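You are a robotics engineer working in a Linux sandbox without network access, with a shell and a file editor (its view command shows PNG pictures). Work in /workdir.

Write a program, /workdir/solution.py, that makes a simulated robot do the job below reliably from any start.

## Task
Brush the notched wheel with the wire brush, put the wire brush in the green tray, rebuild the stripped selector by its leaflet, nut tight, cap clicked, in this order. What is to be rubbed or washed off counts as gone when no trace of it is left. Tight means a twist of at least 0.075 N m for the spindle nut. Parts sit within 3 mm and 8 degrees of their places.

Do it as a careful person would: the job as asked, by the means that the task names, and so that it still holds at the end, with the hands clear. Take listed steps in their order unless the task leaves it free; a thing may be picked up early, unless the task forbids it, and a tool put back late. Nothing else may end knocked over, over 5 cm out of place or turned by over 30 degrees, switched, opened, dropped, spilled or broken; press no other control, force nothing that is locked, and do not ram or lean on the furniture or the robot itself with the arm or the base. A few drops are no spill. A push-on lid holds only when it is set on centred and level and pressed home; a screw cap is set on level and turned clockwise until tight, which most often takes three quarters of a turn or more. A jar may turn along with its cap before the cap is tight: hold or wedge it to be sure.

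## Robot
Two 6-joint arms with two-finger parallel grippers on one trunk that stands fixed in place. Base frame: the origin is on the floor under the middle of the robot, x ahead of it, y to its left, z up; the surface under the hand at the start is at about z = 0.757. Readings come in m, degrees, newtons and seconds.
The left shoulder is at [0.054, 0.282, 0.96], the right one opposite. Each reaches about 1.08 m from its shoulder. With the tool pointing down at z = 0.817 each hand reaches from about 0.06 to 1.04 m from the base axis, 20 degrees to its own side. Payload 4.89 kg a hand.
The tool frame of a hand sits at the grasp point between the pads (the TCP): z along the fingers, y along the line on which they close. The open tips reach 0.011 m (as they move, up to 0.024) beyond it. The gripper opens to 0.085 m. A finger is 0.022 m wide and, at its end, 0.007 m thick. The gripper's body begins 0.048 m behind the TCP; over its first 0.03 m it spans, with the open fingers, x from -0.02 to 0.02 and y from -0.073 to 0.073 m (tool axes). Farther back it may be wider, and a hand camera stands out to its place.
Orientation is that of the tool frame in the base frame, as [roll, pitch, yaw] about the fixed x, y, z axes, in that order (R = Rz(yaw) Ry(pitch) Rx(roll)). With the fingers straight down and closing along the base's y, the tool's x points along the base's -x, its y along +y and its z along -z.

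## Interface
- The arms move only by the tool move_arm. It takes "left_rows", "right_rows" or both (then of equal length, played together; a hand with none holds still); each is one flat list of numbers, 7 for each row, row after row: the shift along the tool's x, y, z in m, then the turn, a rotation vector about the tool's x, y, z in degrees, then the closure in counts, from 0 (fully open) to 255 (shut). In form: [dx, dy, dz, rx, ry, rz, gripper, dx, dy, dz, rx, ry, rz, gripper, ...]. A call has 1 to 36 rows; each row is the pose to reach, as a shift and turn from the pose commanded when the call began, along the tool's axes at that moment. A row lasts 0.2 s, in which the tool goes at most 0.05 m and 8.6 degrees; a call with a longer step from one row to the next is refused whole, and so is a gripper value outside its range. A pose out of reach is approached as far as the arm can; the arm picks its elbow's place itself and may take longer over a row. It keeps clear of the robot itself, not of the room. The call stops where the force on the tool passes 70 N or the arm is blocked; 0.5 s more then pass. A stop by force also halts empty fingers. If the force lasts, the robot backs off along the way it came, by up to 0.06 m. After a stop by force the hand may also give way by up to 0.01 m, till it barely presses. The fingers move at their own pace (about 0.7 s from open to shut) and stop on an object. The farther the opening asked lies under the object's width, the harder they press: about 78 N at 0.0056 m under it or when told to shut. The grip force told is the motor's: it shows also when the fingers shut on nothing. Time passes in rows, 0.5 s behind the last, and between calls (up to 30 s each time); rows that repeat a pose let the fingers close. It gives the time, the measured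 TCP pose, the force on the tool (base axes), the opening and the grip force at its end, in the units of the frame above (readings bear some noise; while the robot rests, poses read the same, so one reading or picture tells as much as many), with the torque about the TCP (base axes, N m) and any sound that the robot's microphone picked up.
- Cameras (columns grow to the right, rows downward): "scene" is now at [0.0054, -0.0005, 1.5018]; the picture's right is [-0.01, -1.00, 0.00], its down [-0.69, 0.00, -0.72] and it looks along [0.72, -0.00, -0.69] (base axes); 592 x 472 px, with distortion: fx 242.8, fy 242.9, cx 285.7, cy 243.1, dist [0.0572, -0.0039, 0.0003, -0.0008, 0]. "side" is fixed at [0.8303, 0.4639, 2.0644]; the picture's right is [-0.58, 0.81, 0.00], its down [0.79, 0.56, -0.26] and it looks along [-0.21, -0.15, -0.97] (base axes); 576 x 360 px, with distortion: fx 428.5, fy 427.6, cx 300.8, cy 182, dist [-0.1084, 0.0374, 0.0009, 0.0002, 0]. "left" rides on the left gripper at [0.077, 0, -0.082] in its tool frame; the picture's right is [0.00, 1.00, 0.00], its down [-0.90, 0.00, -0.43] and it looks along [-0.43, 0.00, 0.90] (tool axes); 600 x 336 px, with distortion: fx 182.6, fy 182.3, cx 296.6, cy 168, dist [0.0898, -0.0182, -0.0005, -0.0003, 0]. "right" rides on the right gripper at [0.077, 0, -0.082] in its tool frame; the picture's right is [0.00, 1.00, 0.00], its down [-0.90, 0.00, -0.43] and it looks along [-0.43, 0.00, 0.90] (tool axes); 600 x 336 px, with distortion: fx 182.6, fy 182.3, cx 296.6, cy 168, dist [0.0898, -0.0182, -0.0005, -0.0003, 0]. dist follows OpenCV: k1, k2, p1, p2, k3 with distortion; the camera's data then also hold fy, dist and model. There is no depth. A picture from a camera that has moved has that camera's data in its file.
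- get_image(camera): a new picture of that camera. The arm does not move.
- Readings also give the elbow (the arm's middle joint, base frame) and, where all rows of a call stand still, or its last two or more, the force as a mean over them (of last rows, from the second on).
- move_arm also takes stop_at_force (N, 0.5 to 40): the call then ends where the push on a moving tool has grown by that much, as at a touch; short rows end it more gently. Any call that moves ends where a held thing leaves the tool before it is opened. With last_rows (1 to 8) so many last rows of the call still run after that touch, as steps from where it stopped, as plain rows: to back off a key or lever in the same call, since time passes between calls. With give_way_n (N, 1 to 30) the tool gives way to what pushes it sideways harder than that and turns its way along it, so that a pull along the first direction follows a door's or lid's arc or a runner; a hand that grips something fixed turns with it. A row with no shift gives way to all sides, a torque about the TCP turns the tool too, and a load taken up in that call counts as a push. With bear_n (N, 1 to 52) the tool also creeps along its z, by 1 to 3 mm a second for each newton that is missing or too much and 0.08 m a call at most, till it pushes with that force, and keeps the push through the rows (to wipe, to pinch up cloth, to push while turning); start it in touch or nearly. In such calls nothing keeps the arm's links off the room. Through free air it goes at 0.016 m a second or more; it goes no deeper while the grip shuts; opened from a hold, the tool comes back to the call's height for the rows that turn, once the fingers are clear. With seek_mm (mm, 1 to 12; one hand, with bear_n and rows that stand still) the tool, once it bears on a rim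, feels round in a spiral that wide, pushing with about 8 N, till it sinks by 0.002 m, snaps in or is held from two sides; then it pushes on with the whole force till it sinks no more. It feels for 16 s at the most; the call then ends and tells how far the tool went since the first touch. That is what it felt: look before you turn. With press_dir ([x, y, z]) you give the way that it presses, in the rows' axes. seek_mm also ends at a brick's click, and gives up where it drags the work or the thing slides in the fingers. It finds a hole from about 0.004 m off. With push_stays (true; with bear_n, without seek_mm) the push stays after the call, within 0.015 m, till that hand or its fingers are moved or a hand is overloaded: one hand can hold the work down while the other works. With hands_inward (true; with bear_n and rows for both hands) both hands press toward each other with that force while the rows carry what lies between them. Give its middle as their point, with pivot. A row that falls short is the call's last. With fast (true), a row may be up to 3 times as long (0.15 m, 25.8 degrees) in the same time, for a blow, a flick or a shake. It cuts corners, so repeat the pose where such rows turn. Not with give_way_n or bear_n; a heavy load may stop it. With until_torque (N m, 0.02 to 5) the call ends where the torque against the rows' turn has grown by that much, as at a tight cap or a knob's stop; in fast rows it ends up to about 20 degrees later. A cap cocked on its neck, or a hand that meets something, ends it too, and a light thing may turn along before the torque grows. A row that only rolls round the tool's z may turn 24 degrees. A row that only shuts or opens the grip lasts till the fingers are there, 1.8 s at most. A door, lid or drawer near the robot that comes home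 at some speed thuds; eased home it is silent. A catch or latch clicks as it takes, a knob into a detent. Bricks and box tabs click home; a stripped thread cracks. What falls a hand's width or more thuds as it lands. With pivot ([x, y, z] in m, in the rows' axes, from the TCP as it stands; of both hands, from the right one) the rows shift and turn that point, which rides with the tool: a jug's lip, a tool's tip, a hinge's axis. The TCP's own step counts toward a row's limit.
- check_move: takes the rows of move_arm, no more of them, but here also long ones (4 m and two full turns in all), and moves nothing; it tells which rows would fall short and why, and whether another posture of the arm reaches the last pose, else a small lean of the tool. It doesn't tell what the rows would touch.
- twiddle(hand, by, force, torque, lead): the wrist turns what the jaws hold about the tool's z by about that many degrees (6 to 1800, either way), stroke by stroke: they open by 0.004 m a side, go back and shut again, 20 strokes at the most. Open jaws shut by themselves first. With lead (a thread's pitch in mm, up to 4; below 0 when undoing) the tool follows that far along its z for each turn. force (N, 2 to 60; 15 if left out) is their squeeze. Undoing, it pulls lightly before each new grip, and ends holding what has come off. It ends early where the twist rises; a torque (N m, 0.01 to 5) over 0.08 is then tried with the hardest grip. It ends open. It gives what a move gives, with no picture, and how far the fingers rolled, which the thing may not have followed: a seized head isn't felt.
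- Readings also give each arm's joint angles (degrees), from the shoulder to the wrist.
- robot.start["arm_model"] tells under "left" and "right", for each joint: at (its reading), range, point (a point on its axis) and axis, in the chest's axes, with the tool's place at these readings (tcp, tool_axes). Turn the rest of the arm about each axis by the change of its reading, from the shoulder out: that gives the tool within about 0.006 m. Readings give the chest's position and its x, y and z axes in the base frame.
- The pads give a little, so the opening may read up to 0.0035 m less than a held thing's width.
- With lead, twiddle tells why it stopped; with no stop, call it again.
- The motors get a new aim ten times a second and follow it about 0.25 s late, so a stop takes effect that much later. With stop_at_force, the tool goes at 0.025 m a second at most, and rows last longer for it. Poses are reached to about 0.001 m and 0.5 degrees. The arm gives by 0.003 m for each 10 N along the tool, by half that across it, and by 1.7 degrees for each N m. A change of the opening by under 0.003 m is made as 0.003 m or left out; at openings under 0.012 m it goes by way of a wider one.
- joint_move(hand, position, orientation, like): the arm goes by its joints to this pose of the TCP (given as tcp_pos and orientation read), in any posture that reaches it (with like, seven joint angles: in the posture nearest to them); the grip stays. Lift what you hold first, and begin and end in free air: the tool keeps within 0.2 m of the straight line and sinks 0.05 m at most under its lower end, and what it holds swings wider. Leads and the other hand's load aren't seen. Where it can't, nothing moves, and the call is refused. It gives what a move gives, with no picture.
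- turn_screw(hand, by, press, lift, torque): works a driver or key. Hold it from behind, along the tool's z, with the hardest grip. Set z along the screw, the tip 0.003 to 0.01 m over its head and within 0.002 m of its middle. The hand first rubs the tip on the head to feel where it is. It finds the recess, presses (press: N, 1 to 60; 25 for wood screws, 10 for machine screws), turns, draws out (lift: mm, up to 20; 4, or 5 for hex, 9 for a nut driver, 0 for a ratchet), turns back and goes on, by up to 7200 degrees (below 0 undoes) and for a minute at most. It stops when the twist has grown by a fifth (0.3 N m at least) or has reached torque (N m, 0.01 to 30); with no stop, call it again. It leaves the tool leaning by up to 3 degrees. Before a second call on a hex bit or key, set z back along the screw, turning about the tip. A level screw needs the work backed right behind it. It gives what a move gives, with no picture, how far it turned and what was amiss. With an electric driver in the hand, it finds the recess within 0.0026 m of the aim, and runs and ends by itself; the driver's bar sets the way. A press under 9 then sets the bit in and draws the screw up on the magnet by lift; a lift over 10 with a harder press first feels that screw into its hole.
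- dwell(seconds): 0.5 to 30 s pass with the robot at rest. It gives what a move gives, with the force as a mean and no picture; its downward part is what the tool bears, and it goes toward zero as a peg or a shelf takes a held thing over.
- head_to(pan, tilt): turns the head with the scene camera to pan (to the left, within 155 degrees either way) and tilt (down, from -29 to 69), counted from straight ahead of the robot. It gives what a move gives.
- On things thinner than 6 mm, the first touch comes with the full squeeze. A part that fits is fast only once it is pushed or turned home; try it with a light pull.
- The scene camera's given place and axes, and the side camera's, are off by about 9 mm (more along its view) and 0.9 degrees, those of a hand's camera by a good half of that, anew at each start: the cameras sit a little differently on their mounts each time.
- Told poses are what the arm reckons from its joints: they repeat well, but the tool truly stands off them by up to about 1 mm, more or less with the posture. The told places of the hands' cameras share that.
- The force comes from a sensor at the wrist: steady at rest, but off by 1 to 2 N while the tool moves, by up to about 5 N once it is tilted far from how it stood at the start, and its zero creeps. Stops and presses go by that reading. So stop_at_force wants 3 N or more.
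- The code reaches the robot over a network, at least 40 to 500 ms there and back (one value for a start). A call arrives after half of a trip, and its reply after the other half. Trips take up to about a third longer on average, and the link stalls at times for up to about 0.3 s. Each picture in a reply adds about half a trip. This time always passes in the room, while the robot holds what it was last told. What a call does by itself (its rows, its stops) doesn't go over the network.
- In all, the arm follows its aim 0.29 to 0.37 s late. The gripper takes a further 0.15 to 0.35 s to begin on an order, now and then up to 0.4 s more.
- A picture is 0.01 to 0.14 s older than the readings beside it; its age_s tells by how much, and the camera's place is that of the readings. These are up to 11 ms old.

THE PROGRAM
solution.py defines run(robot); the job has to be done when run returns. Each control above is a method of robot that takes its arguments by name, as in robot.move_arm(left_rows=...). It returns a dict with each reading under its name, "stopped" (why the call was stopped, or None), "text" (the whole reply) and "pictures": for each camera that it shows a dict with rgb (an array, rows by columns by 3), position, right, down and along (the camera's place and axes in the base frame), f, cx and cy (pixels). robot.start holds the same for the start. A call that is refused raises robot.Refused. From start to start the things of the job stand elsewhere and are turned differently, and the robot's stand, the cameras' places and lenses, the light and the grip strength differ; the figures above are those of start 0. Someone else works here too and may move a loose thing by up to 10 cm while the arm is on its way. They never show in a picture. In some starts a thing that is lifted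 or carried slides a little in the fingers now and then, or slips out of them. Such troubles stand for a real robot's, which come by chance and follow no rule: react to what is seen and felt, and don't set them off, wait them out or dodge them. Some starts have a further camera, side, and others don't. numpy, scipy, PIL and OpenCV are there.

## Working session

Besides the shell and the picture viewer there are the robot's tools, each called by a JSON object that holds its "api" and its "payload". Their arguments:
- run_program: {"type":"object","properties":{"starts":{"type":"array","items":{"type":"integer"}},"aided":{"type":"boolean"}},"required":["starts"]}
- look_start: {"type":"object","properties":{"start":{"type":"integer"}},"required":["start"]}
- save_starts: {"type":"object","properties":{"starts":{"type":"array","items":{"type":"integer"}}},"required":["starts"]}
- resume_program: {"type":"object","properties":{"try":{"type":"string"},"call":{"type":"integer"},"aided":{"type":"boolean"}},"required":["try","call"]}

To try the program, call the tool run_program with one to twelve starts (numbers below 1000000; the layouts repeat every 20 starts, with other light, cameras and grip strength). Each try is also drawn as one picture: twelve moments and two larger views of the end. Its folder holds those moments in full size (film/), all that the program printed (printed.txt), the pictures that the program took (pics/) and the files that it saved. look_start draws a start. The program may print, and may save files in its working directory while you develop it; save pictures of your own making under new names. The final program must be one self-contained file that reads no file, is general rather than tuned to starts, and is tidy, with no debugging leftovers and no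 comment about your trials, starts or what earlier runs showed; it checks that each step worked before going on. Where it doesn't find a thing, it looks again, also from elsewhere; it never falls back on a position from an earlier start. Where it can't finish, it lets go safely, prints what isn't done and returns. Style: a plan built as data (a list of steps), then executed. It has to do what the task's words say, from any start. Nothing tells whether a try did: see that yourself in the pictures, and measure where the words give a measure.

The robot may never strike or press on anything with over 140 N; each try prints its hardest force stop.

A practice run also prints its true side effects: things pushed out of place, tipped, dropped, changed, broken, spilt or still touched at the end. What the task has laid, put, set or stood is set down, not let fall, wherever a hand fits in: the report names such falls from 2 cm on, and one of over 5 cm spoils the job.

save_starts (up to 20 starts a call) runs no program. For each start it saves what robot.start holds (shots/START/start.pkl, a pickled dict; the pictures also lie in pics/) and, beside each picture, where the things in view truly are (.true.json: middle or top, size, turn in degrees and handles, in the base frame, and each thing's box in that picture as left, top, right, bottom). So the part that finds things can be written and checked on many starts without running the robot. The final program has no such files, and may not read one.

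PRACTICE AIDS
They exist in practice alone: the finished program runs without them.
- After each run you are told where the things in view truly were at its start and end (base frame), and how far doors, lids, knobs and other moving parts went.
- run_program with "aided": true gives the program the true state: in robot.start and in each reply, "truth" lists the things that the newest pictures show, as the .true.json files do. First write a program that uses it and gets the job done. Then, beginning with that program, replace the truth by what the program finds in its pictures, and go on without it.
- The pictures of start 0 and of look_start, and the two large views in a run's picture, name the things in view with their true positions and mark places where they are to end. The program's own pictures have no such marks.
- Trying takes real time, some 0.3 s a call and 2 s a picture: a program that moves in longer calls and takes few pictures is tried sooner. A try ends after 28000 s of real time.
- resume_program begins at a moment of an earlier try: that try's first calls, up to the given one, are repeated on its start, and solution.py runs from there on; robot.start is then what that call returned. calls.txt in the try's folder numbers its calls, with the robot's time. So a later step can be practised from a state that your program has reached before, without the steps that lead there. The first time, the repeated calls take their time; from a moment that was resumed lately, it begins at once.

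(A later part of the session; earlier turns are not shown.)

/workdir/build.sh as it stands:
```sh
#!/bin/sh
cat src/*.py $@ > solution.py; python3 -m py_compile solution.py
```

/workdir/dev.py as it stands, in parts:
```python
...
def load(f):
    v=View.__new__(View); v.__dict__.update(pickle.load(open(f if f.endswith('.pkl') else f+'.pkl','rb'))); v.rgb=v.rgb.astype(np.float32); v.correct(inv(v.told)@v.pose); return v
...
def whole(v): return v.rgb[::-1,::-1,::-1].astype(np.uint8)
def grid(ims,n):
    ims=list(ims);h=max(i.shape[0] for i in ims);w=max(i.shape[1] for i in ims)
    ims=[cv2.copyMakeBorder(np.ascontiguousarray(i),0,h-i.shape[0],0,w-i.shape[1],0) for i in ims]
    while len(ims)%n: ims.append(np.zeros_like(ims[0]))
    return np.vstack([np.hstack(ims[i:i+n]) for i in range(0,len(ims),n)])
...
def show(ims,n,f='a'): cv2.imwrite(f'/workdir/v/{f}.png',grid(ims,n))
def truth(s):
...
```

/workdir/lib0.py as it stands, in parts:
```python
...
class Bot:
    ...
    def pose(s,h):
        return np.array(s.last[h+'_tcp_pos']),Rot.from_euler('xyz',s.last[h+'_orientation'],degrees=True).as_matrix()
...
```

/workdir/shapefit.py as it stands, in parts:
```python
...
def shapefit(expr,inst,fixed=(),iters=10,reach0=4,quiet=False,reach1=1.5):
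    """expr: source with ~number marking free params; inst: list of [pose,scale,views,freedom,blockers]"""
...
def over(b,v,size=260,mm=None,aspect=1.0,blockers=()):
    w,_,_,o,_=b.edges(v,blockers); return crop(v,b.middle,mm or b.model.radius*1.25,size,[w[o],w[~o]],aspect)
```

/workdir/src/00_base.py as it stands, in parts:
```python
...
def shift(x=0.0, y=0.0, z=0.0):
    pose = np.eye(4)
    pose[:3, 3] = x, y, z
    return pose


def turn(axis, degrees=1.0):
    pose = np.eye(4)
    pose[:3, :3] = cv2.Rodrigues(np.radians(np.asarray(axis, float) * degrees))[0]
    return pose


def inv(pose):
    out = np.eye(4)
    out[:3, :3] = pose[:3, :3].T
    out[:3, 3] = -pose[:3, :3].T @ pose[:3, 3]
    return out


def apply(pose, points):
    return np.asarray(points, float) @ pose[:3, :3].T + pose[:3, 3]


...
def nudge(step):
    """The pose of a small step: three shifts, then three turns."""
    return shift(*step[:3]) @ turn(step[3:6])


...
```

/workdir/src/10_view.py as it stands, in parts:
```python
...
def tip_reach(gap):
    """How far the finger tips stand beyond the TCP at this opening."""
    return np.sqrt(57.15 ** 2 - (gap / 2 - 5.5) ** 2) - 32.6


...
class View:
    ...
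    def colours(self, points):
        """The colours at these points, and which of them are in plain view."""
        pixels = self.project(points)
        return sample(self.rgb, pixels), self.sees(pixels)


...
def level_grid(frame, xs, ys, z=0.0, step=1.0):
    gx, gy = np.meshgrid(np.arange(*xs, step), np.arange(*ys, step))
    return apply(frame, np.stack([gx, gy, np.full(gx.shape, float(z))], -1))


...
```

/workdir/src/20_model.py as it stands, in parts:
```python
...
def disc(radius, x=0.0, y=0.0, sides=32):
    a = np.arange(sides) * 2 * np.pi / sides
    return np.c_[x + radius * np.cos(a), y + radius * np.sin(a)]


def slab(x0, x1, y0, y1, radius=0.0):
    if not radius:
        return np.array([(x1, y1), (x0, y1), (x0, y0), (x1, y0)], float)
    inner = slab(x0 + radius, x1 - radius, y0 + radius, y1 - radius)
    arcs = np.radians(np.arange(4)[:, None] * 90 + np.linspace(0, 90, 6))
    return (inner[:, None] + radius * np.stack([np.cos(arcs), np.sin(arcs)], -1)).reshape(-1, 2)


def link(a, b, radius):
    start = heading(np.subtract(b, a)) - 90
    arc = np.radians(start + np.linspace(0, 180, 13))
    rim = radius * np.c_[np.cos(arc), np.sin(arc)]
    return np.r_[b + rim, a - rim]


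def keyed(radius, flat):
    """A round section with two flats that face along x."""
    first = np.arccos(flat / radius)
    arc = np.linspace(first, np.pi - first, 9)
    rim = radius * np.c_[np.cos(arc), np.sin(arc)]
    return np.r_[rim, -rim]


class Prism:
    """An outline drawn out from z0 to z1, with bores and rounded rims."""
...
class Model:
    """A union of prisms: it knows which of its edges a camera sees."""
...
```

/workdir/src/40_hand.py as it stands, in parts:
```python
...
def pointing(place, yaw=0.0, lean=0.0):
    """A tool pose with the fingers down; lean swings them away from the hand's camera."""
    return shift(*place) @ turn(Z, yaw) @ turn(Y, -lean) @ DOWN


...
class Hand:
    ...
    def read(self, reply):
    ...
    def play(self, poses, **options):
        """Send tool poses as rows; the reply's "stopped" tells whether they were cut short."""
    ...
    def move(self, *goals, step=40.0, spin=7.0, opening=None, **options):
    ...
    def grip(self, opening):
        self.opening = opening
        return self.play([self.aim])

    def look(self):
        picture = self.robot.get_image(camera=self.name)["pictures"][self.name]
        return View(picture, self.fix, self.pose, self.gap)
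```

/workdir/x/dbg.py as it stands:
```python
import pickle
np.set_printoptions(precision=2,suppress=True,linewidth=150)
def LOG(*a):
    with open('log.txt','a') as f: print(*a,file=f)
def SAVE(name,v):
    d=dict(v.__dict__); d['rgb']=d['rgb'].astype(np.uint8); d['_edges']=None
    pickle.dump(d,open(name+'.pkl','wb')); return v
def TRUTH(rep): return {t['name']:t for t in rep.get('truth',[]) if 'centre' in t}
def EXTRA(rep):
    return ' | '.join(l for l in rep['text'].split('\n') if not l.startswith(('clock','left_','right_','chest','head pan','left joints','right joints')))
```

View /workdir/v/a.png

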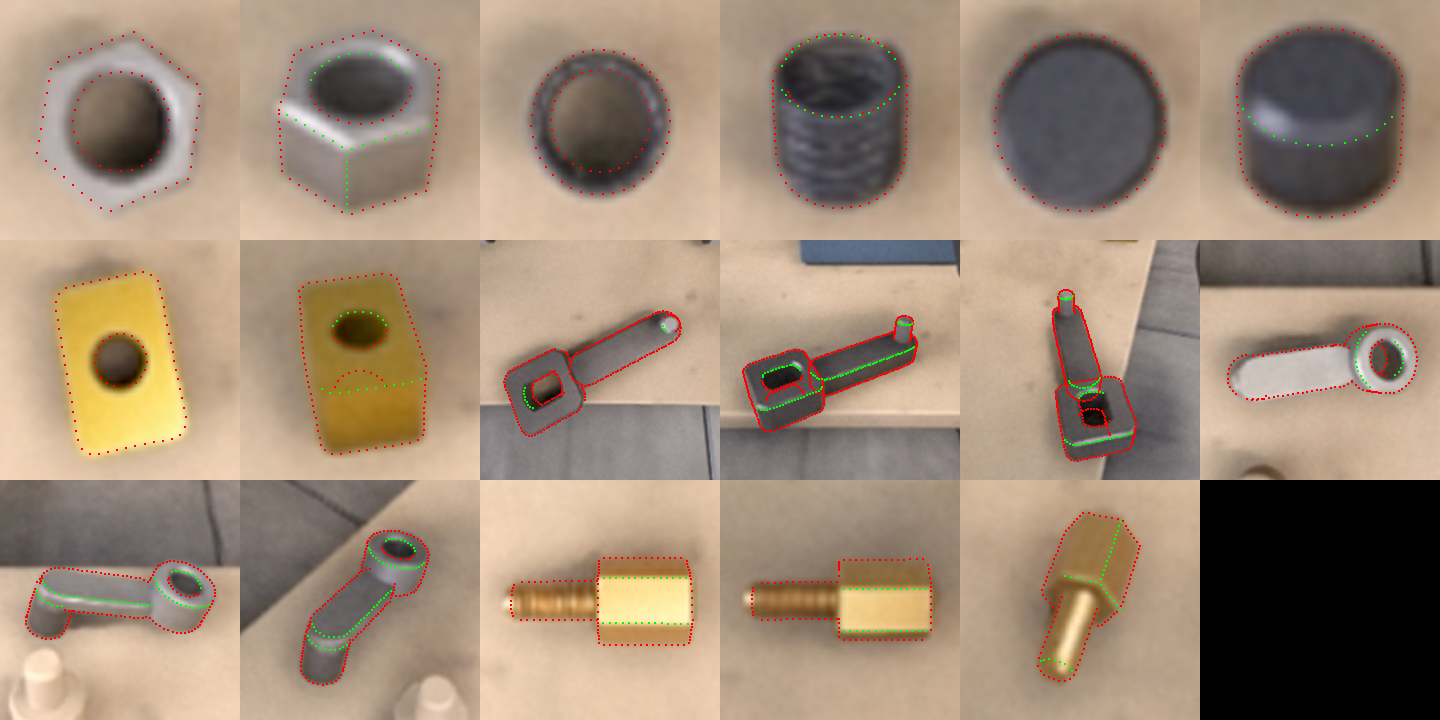

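```bash
cd /workdir; cat >> dev.py <<'E'
def rect(v,F,xs,ys,z=0,res=0.2,g=10,gamma=0.8):
    rgb,_=v.colours(level_grid(F,xs,ys,z,res));im=np.ascontiguousarray((255*(rgb/255)**gamma).astype(np.uint8)[::-1,:,::-1])
    if g:
        for x in range(-(-xs[0]//g)*g,xs[1],g):
            for y in range(-(-ys[0]//g)*g,ys[1],g): cv2.circle(im,(int((x-xs[0])/res),im.shape[0]-1-int((y-ys[0])/res)),1 if x or y else 3,(0,0,255) if x%(5*g) or y%(5*g) else (0,255,255),-1)
    return im
E
cat > t6.py <<'E'
from shapefit import *
T=truth(0);r='runs/007_start0/';ims=[]
UP=np.diag([5.0, 5, 5, 0, 0, 15, 0])
vs=[load(r+'housing'+str(i)) for i in range(6)]
H=shift(723,185,766)@turn(Z,-88)
def ncc(z):
    a=[v.colours(level_grid(H,(-10,10),(-10,10),z,0.4))[0].mean(2) for v in vs];a=[(x-x.mean())/x.std() for x in a];return np.mean(a,0).var()
z=max(np.arange(45,65,.5),key=ncc);print(z)
ims=[rect(vs[0],H,(-70,70),(-50,50),z,.25),rect(vs[1],H@turn(X,90),(-70,70),(-5,95),22,.25),rect(vs[4],H@turn(Z,90)@turn(X,90),(-70,70),(-5,95),60.4,.25)]
W=shift(730,54,774)@turn(Z,92)
ims+=[rect(load(r+'wheel0'),W,(-45,45),(-45,45),11,.2),rect(load(r+'spindle1'),shift(740,-26,766)@turn(Z,-88)@turn(X,90),(-45,45),(-10,80),0,.2),rect(load(r+'spindle3'),shift(740,-26,766)@turn(Z,2)@turn(X,90),(-45,45),(-10,80),0,.2)]
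a=grid(ims,3)
Bf=shift(933,-44,757)@turn(Z,99)
b=grid([rect(load(r+'brush0'),Bf,(-140,140),(-30,30),24,1/3,gamma=.5),rect(load(r+'brush1'),Bf@turn(X,90),(-140,140),(-15,45),-10,1/3,gamma=.5)],2)
cv2.imwrite('v/a.png',np.vstack([a,b]))
E
python3 t6.py
```

```text
62.0
```

View /workdir/v/a.png

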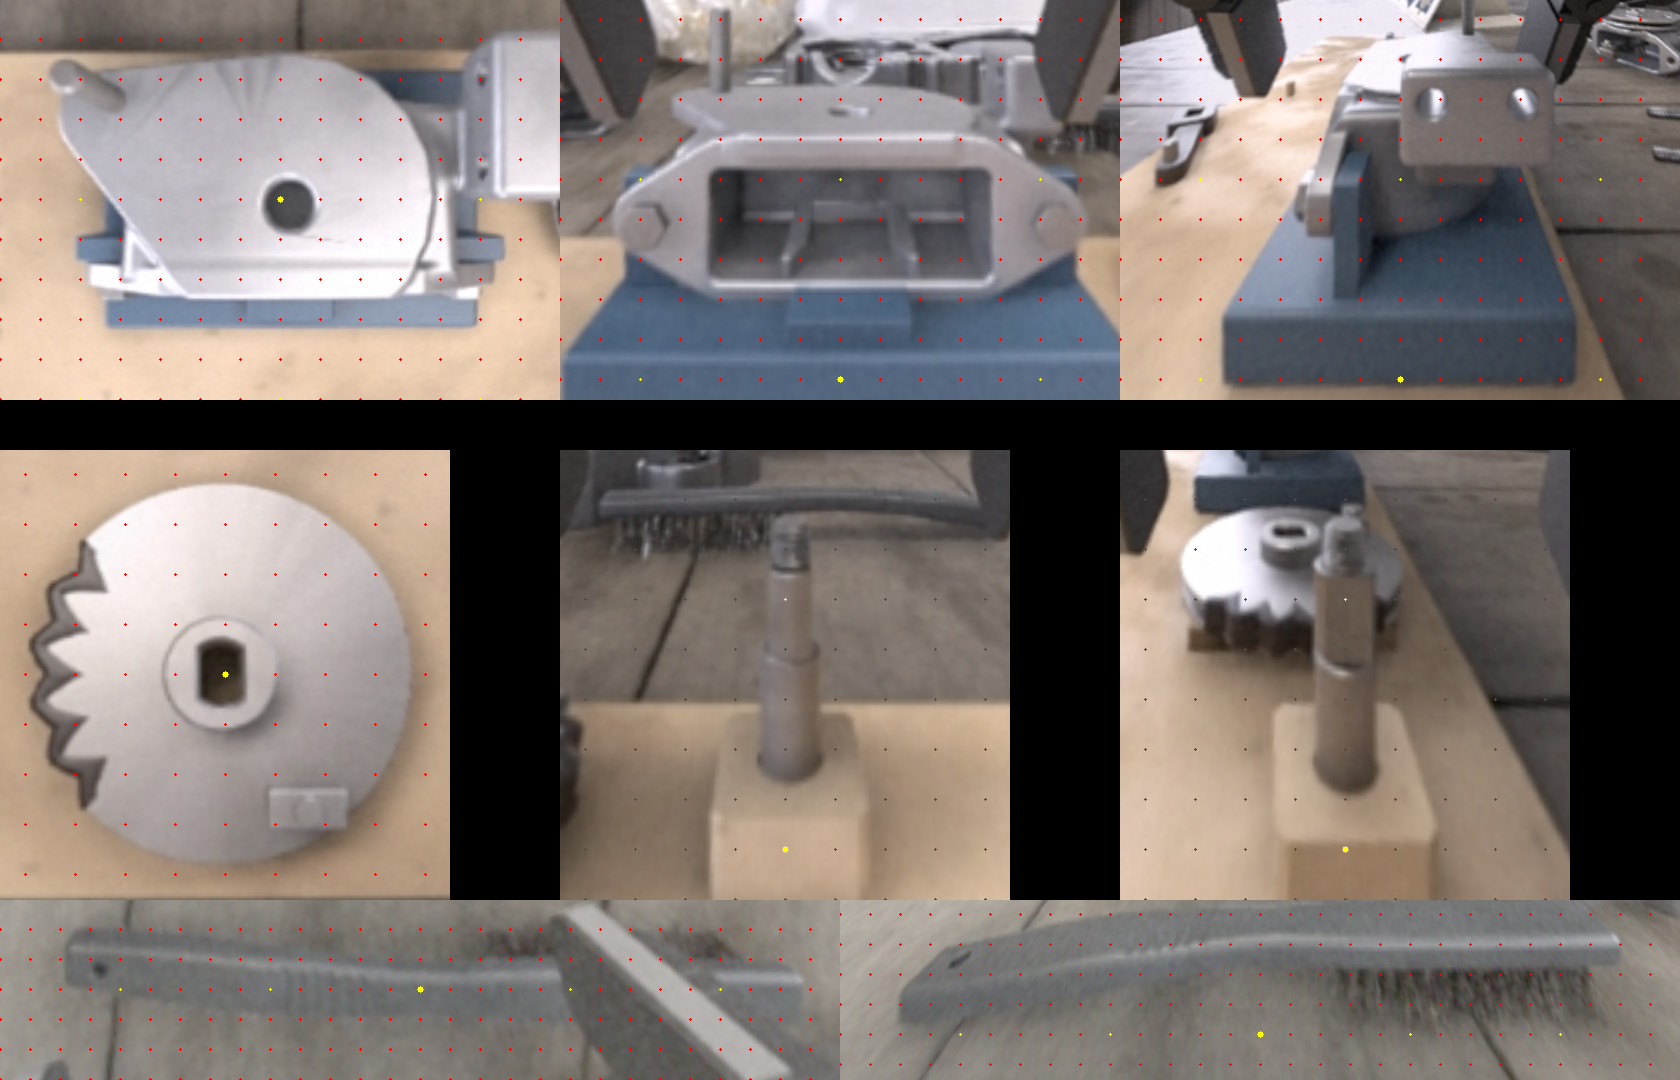

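```bash
cd /workdir; cat > t6.py <<'E'
from shapefit import *
import shapefit as sf
T=truth(0);r='runs/007_start0/';ims=[]
UP=np.diag([5.0, 5, 5, 0, 0, 15, 0])
vs=[load(r+'housing'+str(i)) for i in range(6)]
sf.FRONT=turn(X,90); sf.SIDE=turn(Z,90)@turn(X,90)
b=shapefit('''Model([Prism(slab(-60,~60,-43,~43,1.5),0,~16,1),
Prism([(~-26,-21),(~27,-21),(~34,-13),(~35.5,0),(~34,12),(~27,24),(16,~32),(0,~35.5),(-45,~33),(~-54,29),(~-56,20)],54,~61.5,1,[disc(~6.4,~0,~0)]),
Prism(disc(~3,~-42.5,~26.2),58,~90,1),
Prism(slab(~0.5,~38,~54,~78,2),~44,~60.4,2,[disc(~3.1,~8,~69),disc(~3.1,~30.4,~69)],SIDE),
Prism([(~61,36),(~61,44),(56,~49),(32,~61),(-32,~61),(-56,~49),(~-57,44),(~-57,36),(-53,~30),(-32,21),(32,21),(53,~30)],16,~22,1,[slab(~-34,~37,~24,~53,3)],FRONT),
Prism(slab(~-14,~14,~-33,-21),10,~23.5,0.3),
Prism(disc(36,0,-1)[:17],22,56,edges=False),Prism(slab(-57,57,-16,-10),10,50,edges=False)],2.0,0.6)''',[[shift(723,183,766)@turn(Z,-88),1.0,vs,UP]],reach0=5,iters=12)[0]
ims+=[over(b,v,400,80,.8) for v in [vs[i] for i in (0,1,2,4)]]
vs=[load(r+'wheel'+str(i)) for i in range(4)]
sf.toothed=lambda R,r,step: np.array([(np.cos(np.radians(a))*q,np.sin(np.radians(a))*q) for a,q in [(180+step*k/2,r if k%2==0 else R) for k in range(-5,6)]+[(a,R) for a in np.linspace(-180+2.5*step,180-2.5*step,46)[1:-1]]])
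b=shapefit('''Model([Prism(toothed(~38,~34.5,~17.5),0,~11,0.3,[keyed(6.3,4.3)]),Prism(disc(~11),5,~18,0.7,[keyed(~6.3,~4.3)]),Prism(slab(~10,~24,~-30,~-22),5,~16,0.5)],1.5,0.4)''',[[shift(730,55,774)@turn(Z,92),1.0,vs,UP]])[0]
ims+=[over(b,v,400,46,.8) for v in vs[::3]]
vs=[load(r+'spindle'+str(i)) for i in range(4)]
b=shapefit('''Model([Prism(slab(~-13,~13,~-13,~13,3),0,~18,0.5),Prism(disc(~6),10,~39,0.4),Prism(keyed(~6,~4),30,~57,0.5),Prism(disc(~3.9),50,~65.5,1)])''',[[shift(740,-27,766)@turn(Z,-88),1.0,vs,LEVEL]])[0]
ims+=[over(b,v,400,46,.8) for v in vs[2:]]
vs=[load(r+'brush'+str(i)) for i in range(4)];print([v.eye for v in vs])
b=shapefit('''Model([Prism([(~-123,~1),(-90,~6),(-60,~11),(-30,~17),(0,~19),(30,~18),(~123,~18),(~123,~29),(30,~28),(0,~29),(-30,~28),(-60,~23),(-90,~18),(~-123,~11)],~-7,~7,2,pose=FRONT),Prism(slab(~28,~115,~-8,~8),0,22)],3.0,0.6)''',[[shift(933,-44,757)@turn(Z,99),1.0,vs,LEVEL*0.02]],reach0=6,iters=14)[0]
ims+=[over(b,v,400,135,.4) for v in vs]
a=grid(ims[:8],4);cv2.imwrite('v/a.png',np.vstack([a,grid(ims[8:],4)]))
E
python3 t6.py
```

```text
Model([Prism(slab(-60,63.2,-43,42.7,1.5),0,17.9,1),
Prism([(-26.3,-21),(28.6,-21),(34.7,-13),(37.3,0),(35.5,12),(29.2,24),(16,34.0),(0,36.5),(-45,32.7),(-53.3,29),(-57.5,20)],54,60.5,1,[disc(6.6,1.3,-1.5)]),
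Prism(disc(3.5,-42.3,24.9),58,87.9,1),
Prism(slab(-0.1,37.0,53.1,76.1,2),46.4,63.4,2,[disc(2.8,7.8,68.5),disc(2.5,29.6,68.5)],SIDE),
Prism([(61.5,36),(58.9,44),(56,45.2),(32,60.7),(-32,59.9),(-56,42.8),(-55.7,44),(-57.6,36),(-53,30.1),(-32,21),(32,21),(53,27.7)],16,24.3,1,[slab(-35.1,37.9,19.9,51.3,3)],FRONT),
Prism(slab(-12.6,15.5,-32.5,-21),10,22.3,0.3),
Prism(disc(36,0,-1)[:17],22,56,edges=False),Prism(slab(-57,57,-16,-10),10,50,edges=False)],2.0,0.6)
  med 0.259 [(array([723.05, 184.24, 768.03]), array([  0.  ,   0.  , -87.81]), np.float64(1.0))]
Model([Prism(toothed(38.6,36.3,17.8),0,8.6,0.3,[keyed(6.3,4.3)]),Prism(disc(10.9),5,16.6,0.7,[keyed(6.5,4.3)]),Prism(slab(9.3,23.6,-29.5,-21.9),5,16.2,0.5)],1.5,0.4)
  med 0.276 [(array([729.9 ,  52.62, 775.22]), array([ 0.  ,  0.  , 92.21]), np.float64(1.0))]
Model([Prism(slab(-14.1,14.2,-14.0,14.2,3),0,18.4,0.5),Prism(disc(6.0),10,40.2,0.4),Prism(keyed(6.1,4.2),30,57.4,0.5),Prism(disc(3.9),50,65.7,1)])
  med 0.199 [(array([739.84, -26.82, 766.  ]), array([  0.  ,   0.  , -87.87]), np.float64(1.0))]
[array([ 820.53, -115.87,  973.15]), array([822.89, -57.6 , 892.24]), array([849.82, -32.08, 899.91]), array([850.91, -33.88, 900.01])]
Model([Prism([(-122.8,0.7),(-90,3.4),(-60,11.2),(-30,21.1),(0,20.3),(30,17.9),(122.1,17.6),(122.0,30.6),(30,27.9),(0,25.9),(-30,26.5),(-60,24.9),(-90,19.3),(-122.7,12.3)],-8.6,7.9,2,pose=FRONT),Prism(slab(27.7,113.9,-8.0,7.6),0,22)],3.0,0.6)
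  med 0.302 [(array([933.45, -44.08, 757.  ]), array([ 0.  ,  0.  , 98.46]), np.float64(1.0))]
```

View /workdir/v/a.png

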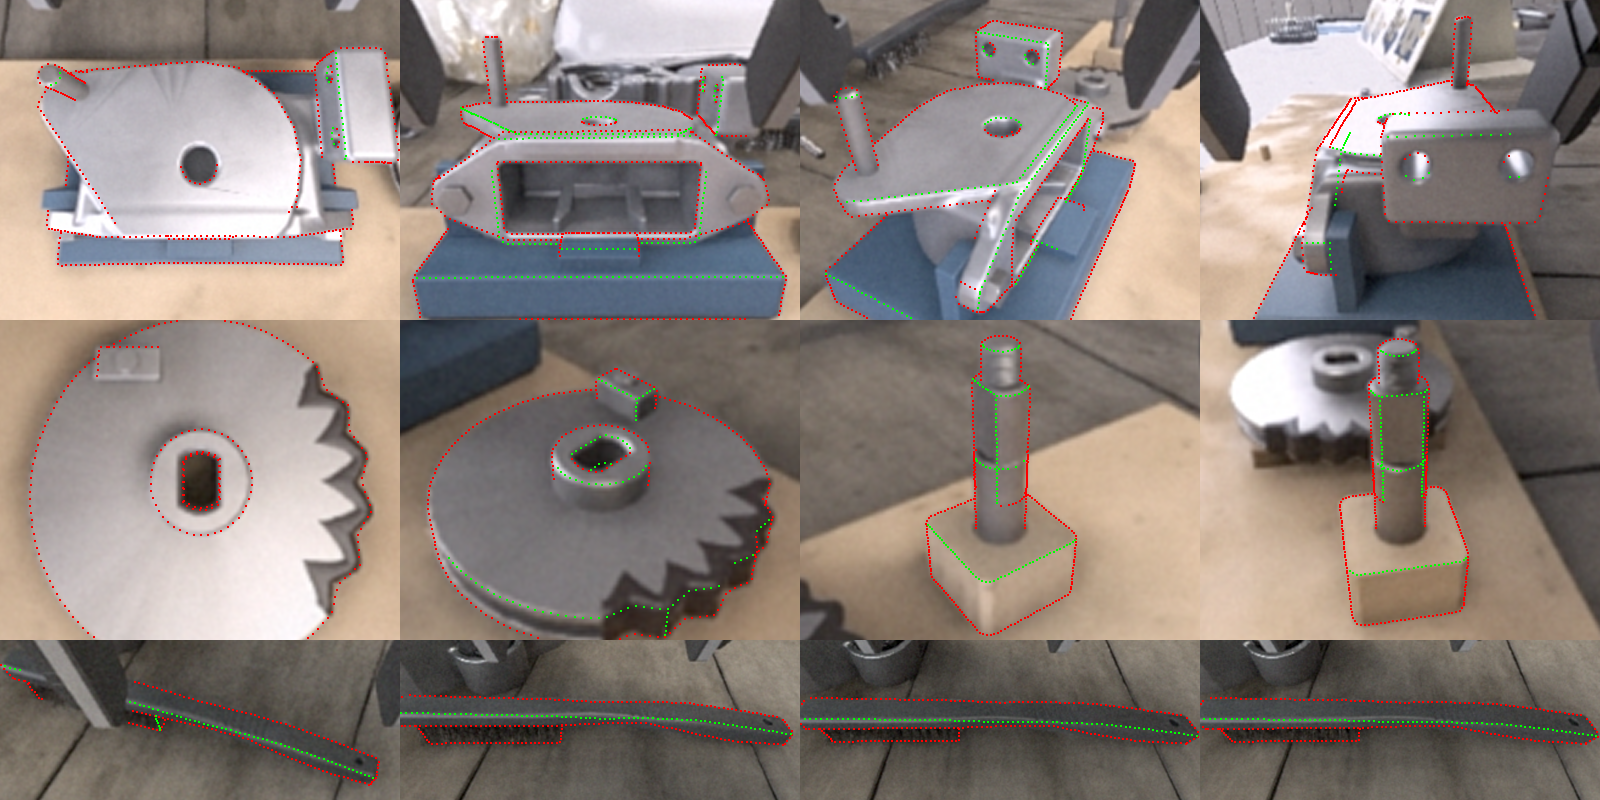

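```bash
cd /workdir; cat > t6.py <<'E'
from shapefit import *
import shapefit as sf
T=truth(0);r='runs/007_start0/';ims=[]
vs=[load(r+'housing'+str(i)) for i in range(6)]+[load(r+n) for n in ('wheel3','arm1','nut2')]
sf.FRONT=turn(X,90); sf.SIDE=turn(Z,90)@turn(X,90)
b=shapefit('''Model([Prism(slab(~-62,~62,~-41.5,~44.3,1.5),0,~19.9,1),
Prism([(~-27.6,-21),(~27,-21),(~33.4,-12),(~36,0),(~34,13),(~28,25),(15,~35.3),(0,~38),(-46,~34),(~-54,30),(~-58,21)],~56,~62.5,1,[disc(~6.5)]),
Prism(disc(~3.4,~-43.6,~26.4),58,~90,1),
Prism(slab(~1.4,~38.5,~55,~78,2),~45,~62,1.5,[disc(~3.1,~9.3,~70.5),disc(~3.1,~31.1,~70.5)],SIDE),
Prism([(~60,38),(~59,46),(55,~49),(31,~62),(-31,~62),(-55,~49),(~-59,46),(~-60,38),(-55,~31),(-31,22),(31,22),(55,~31)],16,~22.8,1,[slab(~-36,~36,~24,~53.3,3)],FRONT),
Prism(slab(~-14,~14,~-31,-21),10,~24.3,0.3),
Prism(disc(36,0,-1)[:17],22,56,edges=False),Prism(slab(-58,58,-16,-10),10,48,edges=False)],2.0,0.6)''',[[shift(721.6,182.9,766)@turn(Z,-87.8),1.0,vs,LEVEL]],reach0=3,iters=10)[0]
E
python3 t6.py
```

```text
Model([Prism(slab(-60.8,60.8,-40.8,44.0,1.5),0,20.5,1),
Prism([(-26.4,-21),(28.1,-21),(33.1,-12),(35.9,0),(34.5,13),(28.3,25),(15,35.4),(0,38.1),(-46,34.4),(-55.3,30),(-58.2,21)],55.4,62.6,1,[disc(6.6)]),
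Prism(disc(3.5,-43.7,26.5),58,89.9,1),
Prism(slab(1.7,39.1,55.2,78.0,2),45.6,62.0,1.5,[disc(3.1,9.7,70.3),disc(2.8,31.5,70.8)],SIDE),
Prism([(59.7,38),(57.6,46),(55,48.0),(31,61.6),(-31,62.4),(-55,47.4),(-56.9,46),(-58.9,38),(-55,32.6),(-31,22),(31,22),(55,32.3)],16,22.7,1,[slab(-34.7,36.0,23.9,53.3,3)],FRONT),
Prism(slab(-14.0,14.4,-31.0,-21),10,23.5,0.3),
Prism(disc(36,0,-1)[:17],22,56,edges=False),Prism(slab(-58,58,-16,-10),10,48,edges=False)],2.0,0.6)
  med 0.34 [(array([721.49, 182.85, 766.  ]), array([  0.  ,   0.  , -87.84]), np.float64(1.0))]
```

```bash
cd /workdir; cat > src/25_parts.py <<'E'
# ---------------------------------------------------------------- the parts, at their nominal size
# Each is drawn as it sits in the selector: x to the right, y to the back, z up.

FRONT, SIDE, LYING = turn(X, 90), turn(Z, 90) @ turn(X, 90), turn(Y, 90)
POST, PIN, ROLLER = (-43.7, 26.5), (0, -48.2), (3.2, -26)
SOCKETS = (62, 31.3, 70.5), (62, 9.4, 70.5)
BOARD = (-300, 320), (-144.5, 55.5)
BOARD_THICKNESS = 9.0


def toothed_rim():
    teeth = [(180 + 8.9 * k, 38.5 if k % 2 else 35.5) for k in range(-5, 6)]
    round_part = [(a, 38.5) for a in np.linspace(-135.5, 135.5, 46)[1:-1]]
    return np.array([turn(Z, a)[:2, 0] * radius for a, radius in teeth + round_part])


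HOUSING = Model([
    Prism(slab(-61.3, 61.3, -41, 44.2, 1.5), 0, 20.2, 1),
    Prism([(-27, -21), (28, -21), (33.2, -12), (36, 0), (34.4, 13), (28.2, 25), (15, 35.4), (0, 38.1), (-46, 34.3),
           (-55, 30), (-58, 21)], 55.5, 62.5, 1, [disc(6.6)]),
    Prism(disc(3.5, *POST), 58, 90, 1),
    Prism(slab(1.6, 39, 55.2, 78, 2), 45.5, 62, 1.5, [disc(3.1, *socket[1:]) for socket in SOCKETS], SIDE),
    Prism([(59.3, 38), (57.5, 46), (55, 48), (31, 62), (-31, 62), (-55, 48), (-57.5, 46), (-59.3, 38), (-55, 32.4),
           (-31, 22), (31, 22), (55, 32.4)], 16, 22.7, 1, [slab(-35.5, 35.5, 24, 53.3, 3)], FRONT),
    Prism(slab(-14.2, 14.2, -31, -21), 10, 23.8, 0.3),
    Prism(np.r_[disc(35)[:17], [(-35, -15), (35, -15)]], 22, 56, edges=False),
    Prism(slab(-58, 58, -15, -10), 10, 48, edges=False)], 2.0, 0.6)
WHEEL = Model([Prism(toothed_rim(), 0, 10, 0.3, [keyed(6.4, 4.3)]), Prism(disc(11), 5, 18, 0.7, [keyed(6.4, 4.3)]),
               Prism(slab(9.3, 23.6, -29.7, -22), 5, 17, 0.5)], 1.5, 0.4)
ARM = Model([Prism(slab(-11, 11, -11, 11, 3.5), 0, 12, 0.9, [keyed(6.4, 4.3)]),
             Prism(link((0, -14), PIN, 6), 0.1, 9, 0.6), Prism(disc(3, *PIN), 5, 19, 0.8)])
SPINDLE = Model([Prism(disc(6), 15, 40, 0.4), Prism(keyed(5.9, 4.1), 0, 57.4, 0.5), Prism(disc(3.9), 50, 65.5, 1)])
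NUT = Model([Prism(disc(7.45, sides=6), 0, 9, 0.8, [disc(4.2)])])
SPRING = Model([Prism(disc(6.4), 0, 13, 0.6, [disc(4.9)])])
CAP = Model([Prism(disc(6.95), 0, 10, 1.4)])
SHOE = Model([Prism(slab(-9, 9, -6, 6, 1.5), 0, 10, 0.4, [disc(3.1)])])
LEVER = Model([Prism(disc(7), 0, 9, 0.8, [disc(3.6)]), Prism(link((1.2, -9), ROLLER, 4.2), 0.6, 5, 0.6),
               Prism(disc(4.5, *ROLLER), -9, 2, 0.5)])
ADJUSTER = Model([Prism(disc(6.35, sides=6), 0, 14, 0.3, pose=LYING @ turn(Z, 90)),
                  Prism(disc(2.85), -14, 2, 1.5, pose=LYING)])
BRUSH = Model([Prism([(-123, 0.5), (-90, 4), (-60, 11), (-30, 18), (0, 19), (30, 18), (123, 18), (123, 30), (30, 28),
                      (0, 27.5), (-30, 27), (-60, 24.5), (-90, 19), (-123, 12)], -8, 8, 2, pose=FRONT),
               Prism(slab(28, 114, -8, 8), 0, 22)], 3.0, 0.6)
TRAY = Model([Prism(slab(-150, 150, -40, 40, 6), 0, 14, 0.5, [slab(-146, 146, -36, 36, 3)]),
              Prism(slab(-148, 148, -38, 38), 0, 4, edges=False)], 5.0, 1.0)


E
cat > x/cal.py <<'E'
def setup(robot,hands=('right','left')):
    T=TRUTH(robot.start); L=Hand(robot,'left'); R=Hand(robot,'right')
    B=shift(721.5,182.85,766)@turn(Z,-87.84)
    R.fix=nudge([2.41,0.3,-1.06,-0.03,-0.28,0.17]);L.fix=nudge([-1.6,0.75,-2.19,-0.29,-0.09,-0.08])
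    return T,L,R,B
def up(p,d): return shift(0,0,d)@p
def ST(tag,h,F=np.eye(4)):
    LOG(tag,apply(inv(F),h.pose[:3,3]),'gap %.1f sq %.0f'%(h.gap,h.squeeze),'F',h.force,'T',h.torque,'t',h.reply['clock'],EXTRA(h.reply)[:260])
def G(x,y,z,yaw,w): return pointing([x,y,z+tip_reach(w)],yaw)
E
cat > x/e2.py <<'E'
def run(robot):
    T,L,R,B=setup(robot)
    W=shift(729.9,52.6,774)@turn(Z,92.2); gw=G(0,0,11,0,22)
    Br=shift(933.4,-44.1,757)@turn(Z,98.5); gb=G(-80,0,4,0,14)
    R.move(pointing([600,-350,1000],0)); g=Br@shift(-80,0,13)@turn(X,-9)@shift(80,0,-12)@gb
    R.move(up(g,120),up(g,40),opening=40);R.move(g,step=10);R.grip(0);ST('brush',R);R.move(up(g,100),step=20);SAVE('held',R.look())
    R.move(pointing([600,-350,950],92))
    g=W@gw
    L.move(up(g,150),up(g,30),opening=34);L.move(g,step=10);L.grip(0);ST('wheel',L);L.move(up(g,110),step=20);ST('lifted',L)
    W2=B@shift(100,-230,-9)@turn(Z,90)
    L.move(up(W2@gw,130),up(W2@gw,8));L.move(up(W2@gw,-3),step=1.5,stop_at_force=5);ST('down',L);SAVE('w0',L.look())
    def br(s,z,x=-33): return W2@shift(x,0,z)@turn(Z,90)@shift(-s,0,0)@gb
    R.move(br(160,80),br(80,25));ST('over',R,W2);R.move(br(80,2),step=1.5,stop_at_force=4);ST('touch',R,W2);SAVE('w1',L.look())
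    z=apply(inv(W2),R.pose[:3,3])[2]-gb[2,3]
    for k in range(3):
        R.play([br(80+18*np.sin(i*np.pi/4),z) for i in range(1,33)],bear_n=5);ST('rub',R,W2);L.read(R.reply);ST('  left',L,W2)
        R.move(br(80,25),br(165,25));SAVE(f'w{k+2}',L.look());R.move(br(80,25),br(80,z+1))
    R.move(br(80,25),br(165,25))
E
./build.sh x/dbg.py x/cal.py x/e2.py
```

```text
(no output)
```

{"api": "run_program", "payload": {"starts": [0], "aided": true}}

```text
start 0: the program ran to its end; ended at 70 s after 30 calls; force stops 0; side effects: wire brush is still touched; picture: runs/008_start0/film.png
truly, at the start (base frame, m): wire brush middle [0.933, -0.044, 0.772], turned 99.0 degrees; notched wheel middle [0.73, 0.054, 0.783], turned 92.0 degrees; green tray top [0.682, -0.328, 0.761], turned -81.0 degrees; shift arm middle [0.591, 0.217, 0.776], turned 29.0 degrees; selector spindle middle [0.74, -0.026, 0.799], turned -88.0 degrees; lever spring middle [0.659, 0.444, 0.773], turned 132.0 degrees; detent lever middle [0.75, 0.412, 0.772], turned -177.0 degrees; brass shoe middle [0.598, 0.114, 0.771], turned 14.0 degrees; cable adjuster middle [0.63, -0.026, 0.772], turned 2.0 degrees; cable adjuster middle [0.632, -0.09, 0.772], turned 2.0 degrees; spindle nut middle [0.658, 0.345, 0.771], turned 174.0 degrees; black pivot cap middle [0.731, 0.367, 0.771], turned 23.0 degrees; selector housing middle [0.723, 0.183, 0.811], turned -88.0 degrees; selector parts board middle [0.677, 0.171, 0.771], turned -88.0 degrees; green tray middle [0.682, -0.328, 0.764], turned -81.0 degrees; selector wheel middle [0.936, 0.402, 0.803], turned to 0.0 degrees (shut -36.0, open 36.0)
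truly, at the end (base frame, m): wire brush middle [0.467, -0.092, 0.798], turned 93.0 degrees; notched wheel middle [0.738, 0.053, 0.783], turned 94.0 degrees; green tray top [0.682, -0.328, 0.761], turned -81.0 degrees; shift arm middle [0.591, 0.217, 0.776], turned 29.0 degrees; selector spindle middle [0.74, -0.026, 0.799], turned -88.0 degrees; detent lever middle [0.75, 0.412, 0.772], turned -177.0 degrees; brass shoe middle [0.598, 0.114, 0.771], turned 14.0 degrees; cable adjuster middle [0.63, -0.026, 0.772], turned 2.0 degrees; cable adjuster middle [0.632, -0.09, 0.772], turned 2.0 degrees; spindle nut middle [0.658, 0.345, 0.771], turned 174.0 degrees; selector parts board middle [0.677, 0.171, 0.771], turned -88.0 degrees; selector housing middle [0.723, 0.183, 0.811], turned -88.0 degrees; green tray middle [0.682, -0.328, 0.764], turned -81.0 degrees; piston middle [0.615, -0.541, 0.787], turned -58.0 degrees
truly, parts that move: selector wheel turns from -36 (shut) to 36 (open) degrees: 0 at the start, 0 to 0 on the way, 0 at the end
```

```bash
cd /workdir; R=$(ls -d runs/* | tail -1); cat $R/log.txt; python3 -c "
from dev import *
show([whole(load('$R/'+n))[20:300,100:500] for n in ['held','w0','w1','w2','w3','w4']],3)"
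```

```text
brush [ 942.7 -123.9  785.5] gap 21.2 sq 78 F [1.7 0.5 1.5] T [-0.04  0.2  -0.02] t 9.9 
wheel [730.6  51.3 815.8] gap 0.0 sq 68 F [-2.3 -0.2 13.8] T [0.08 0.07 0.  ] t 22.5 
lifted [729.2  52.7 853.1] gap 0.0 sq 56 F [0.2 0.1 0.1] T [-0.02  0.03  0.  ] t 23.6 stopped in row 3 (left hand): the held thing left the tool; the commanded pose is now the measured one
down [495.7  74.4 788.5] gap 0.0 sq 56 F [ 0.8 -0.5  0.7] T [0.08 0.1  0.01] t 30.1 
over [ -33.38 -159.81   54.7 ] gap 21.2 sq 78 F [ 0.3 -0.2  0. ] T [-0.03  0.03 -0.02] t 33.0 
touch [ -32.49 -160.04   30.4 ] gap 21.2 sq 77 F [1.  0.5 0.5] T [-0.13  0.15  0.  ] t 37.2 
rub [ -32.38 -159.75   29.7 ] gap 20.9 sq 78 F [0.7 2.3 5.7] T [-0.35  0.01 -0.02] t 44.6 
  left [ 0.27  0.14 31.7 ] gap 0.0 sq 56 F [ 0.6 -0.2  0.5] T [0.03 0.08 0.02] t 44.6 
rub [ -33.05 -159.12   29.5 ] gap 20.9 sq 79 F [0.  1.3 5.1] T [-0.18 -0.07 -0.01] t 55.0 
  left [ 0.08  0.34 31.8 ] gap 0.0 sq 55 F [ 0.4 -0.2  0.5] T [0.04 0.05 0.  ] t 55.0 
rub [ -32.7  -160.43   29.3 ] gap 20.9 sq 78 F [-1.1  0.6  8.3] T [-0.15  0.1  -0.06] t 65.5 
  left [-0.12  0.45 31.8 ] gap 0.0 sq 55 F [ 0.5 -0.1  0.1] T [0.03 0.07 0.  ] t 65.5 
```

View /workdir/v/a.png

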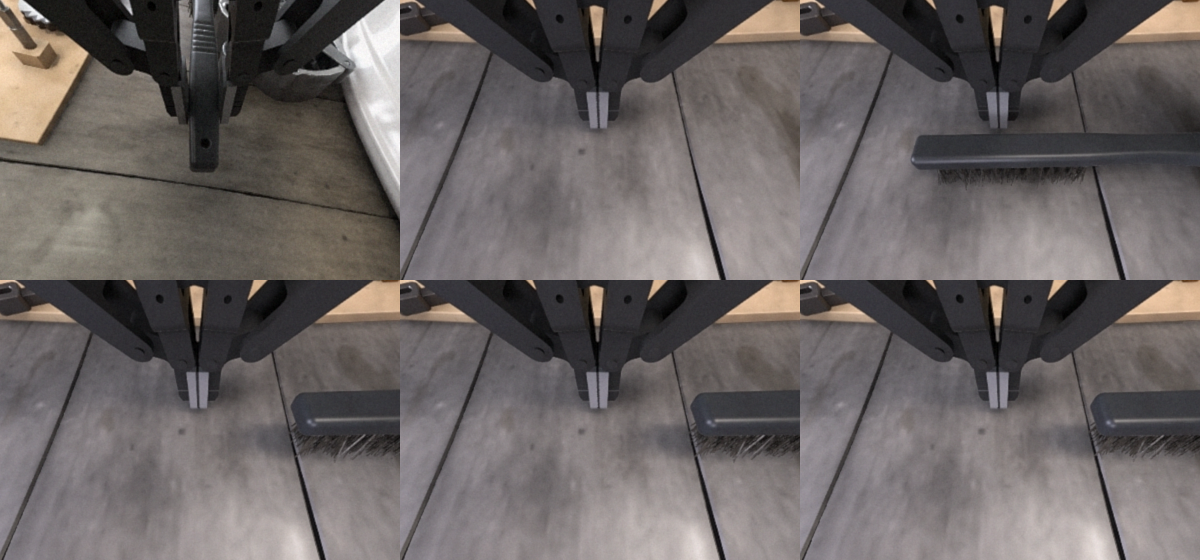

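```bash
cd /workdir; sed -i 's/gw=G(0,0,11,0,22)/gw=G(0,0,11,-18,22)/; s/opening=34/opening=30/' x/e2.py; ./build.sh x/dbg.py x/cal.py x/e2.py
```

```text
(no output)
```

{"api": "run_program", "payload": {"starts": [0], "aided": true}}

```text
start 0: the program ran to its end; ended at 70 s after 30 calls; force stops 1, the hardest at 84 N; side effects: wire brush is still touched; gs wheel is still touched; picture: runs/009_start0/film.png
truly, at the start (base frame, m): wire brush middle [0.933, -0.044, 0.772], turned 99.0 degrees; notched wheel middle [0.73, 0.054, 0.783], turned 92.0 degrees; green tray top [0.682, -0.328, 0.761], turned -81.0 degrees; shift arm middle [0.591, 0.217, 0.776], turned 29.0 degrees; selector spindle middle [0.74, -0.026, 0.799], turned -88.0 degrees; lever spring middle [0.659, 0.444, 0.773], turned 132.0 degrees; detent lever middle [0.75, 0.412, 0.772], turned -177.0 degrees; brass shoe middle [0.598, 0.114, 0.771], turned 14.0 degrees; cable adjuster middle [0.63, -0.026, 0.772], turned 2.0 degrees; cable adjuster middle [0.632, -0.09, 0.772], turned 2.0 degrees; spindle nut middle [0.658, 0.345, 0.771], turned 174.0 degrees; black pivot cap middle [0.731, 0.367, 0.771], turned 23.0 degrees; selector housing middle [0.723, 0.183, 0.811], turned -88.0 degrees; selector parts board middle [0.677, 0.171, 0.771], turned -88.0 degrees; green tray middle [0.682, -0.328, 0.764], turned -81.0 degrees; selector wheel middle [0.936, 0.402, 0.803], turned to 0.0 degrees (shut -36.0, open 36.0)
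truly, at the end (base frame, m): wire brush middle [0.469, -0.112, 0.844], turned 92.0 degrees; notched wheel middle [0.497, 0.087, 0.771], turned -1.0 degrees; green tray top [0.682, -0.328, 0.761], turned -81.0 degrees; shift arm middle [0.591, 0.217, 0.776], turned 29.0 degrees; selector spindle middle [0.74, -0.026, 0.799], turned -88.0 degrees; detent lever middle [0.75, 0.412, 0.772], turned -177.0 degrees; brass shoe middle [0.598, 0.114, 0.771], turned 14.0 degrees; cable adjuster middle [0.63, -0.026, 0.772], turned 2.0 degrees; cable adjuster middle [0.632, -0.09, 0.772], turned 2.0 degrees; selector parts board middle [0.677, 0.171, 0.771], turned -88.0 degrees; selector housing middle [0.723, 0.183, 0.811], turned -88.0 degrees; green tray middle [0.682, -0.328, 0.764], turned -81.0 degrees; piston middle [0.615, -0.541, 0.787], turned -58.0 degrees
truly, parts that move: selector wheel turns from -36 (shut) to 36 (open) degrees: 0 at the start, 0 to 0 on the way, 0 at the end
```

```bash
cd /workdir; R=$(ls -d runs/* | tail -1); cat $R/log.txt; python3 -c "
from dev import *
show([cv2.resize(whole(load('$R/'+n))[90:230,220:380],None,fx=2,fy=2,interpolation=2) for n in ['w0','w1','w2','w3','w4']],5)"
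```

```text
brush [ 942.9 -123.3  786. ] gap 21.2 sq 78 F [1.3 0.6 1.7] T [ 0.07  0.18 -0.02] t 9.9 
wheel [729.7  53.2 809.3] gap 22.0 sq 78 F [0.4 0.5 0.3] T [ 0.   -0.04  0.02] t 22.2 
lifted [730.3  52.5 919.3] gap 22.0 sq 78 F [ 0.8  0.  -2.8] T [ 0.01  0.1  -0.01] t 24.1 
down [495.5  74.7 792.4] gap 22.0 sq 78 F [ 0.9 -0.8 -2.5] T [0.12 0.12 0.  ] t 30.8 stopped in row 8 (left hand): the force on the tool changed by as much as was asked; the commanded pose now lies on the row's line, as far along as the tool got
over [ -35.36 -222.98   78.2 ] gap 20.0 sq 78 F [ 1.2 -0.9 -0.8] T [0.05 0.15 0.01] t 33.6 stops so far: 1, the hardest at 84 N | stopped in row 10 (left hand): the force on the tool passed its limit at 84 N (the readings are from after the stop); the commanded pose is now the measured one
touch [ -33.99 -213.02   72.2 ] gap 20.0 sq 78 F [ 0.1 -0.3 -0.2] T [ 0.   -0.03 -0.02] t 36.4 stops so far: 1, the hardest at 84 N | stopped in row 10 (right hand): the force on the tool changed by as much as was asked; the commanded pose now lies on the row's line, as far along as the tool got
rub [ -34.06 -159.18   59.7 ] gap 20.0 sq 77 F [-1.6  0.7  4.8] T [ 0.56 -0.11  0.2 ] t 43.8 stops so far: 1, the hardest at 84 N
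  left [ 3.17 15.94 39.4 ] gap 22.0 sq 78 F [ 2.2  1.4 -5. ] T [0.38 0.05 0.08] t 43.8 stops so far: 1, the hardest at 84 N
rub [ -32.96 -159.22   52.6 ] gap 19.6 sq 78 F [-0.4 -0.2  1.4] T [ 0.26 -0.05  0.05] t 54.3 stops so far: 1, the hardest at 84 N
  left [ 3.06 15.74 39.4 ] gap 22.0 sq 78 F [ 0.5  0.8 -3.3] T [0.12 0.02 0.01] t 54.3 stops so far: 1, the hardest at 84 N
rub [ -33.61 -160.5    52.3 ] gap 19.6 sq 78 F [-0.4  1.2  3.8] T [-0.06  0.04 -0.01] t 64.8 stops so far: 1, the hardest at 84 N
  left [ 3.05 15.44 40.  ] gap 22.0 sq 77 F [ 0.5  0.1 -3.5] T [ 0.03  0.02 -0.01] t 64.8 stops so far: 1, the hardest at 84 N
```

View /workdir/v/a.png

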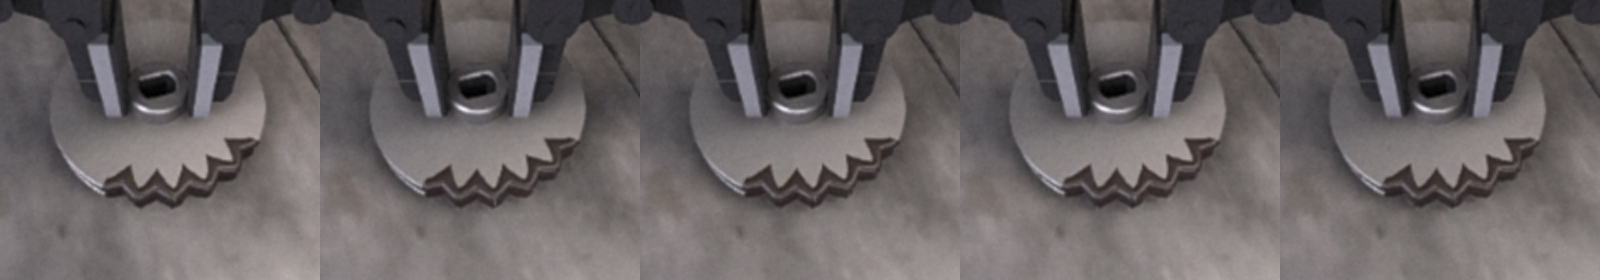

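```bash
cd /workdir; sed -i 's/R.move(br(160,80),br(80,25))/R.move(br(260,80),br(220,22),br(80,22))/; s/br(80,25)/br(80,20)/g; s/br(165,25)/br(175,20)/g' x/e2.py; ./build.sh x/dbg.py x/cal.py x/e2.py
```

```text
(no output)
```

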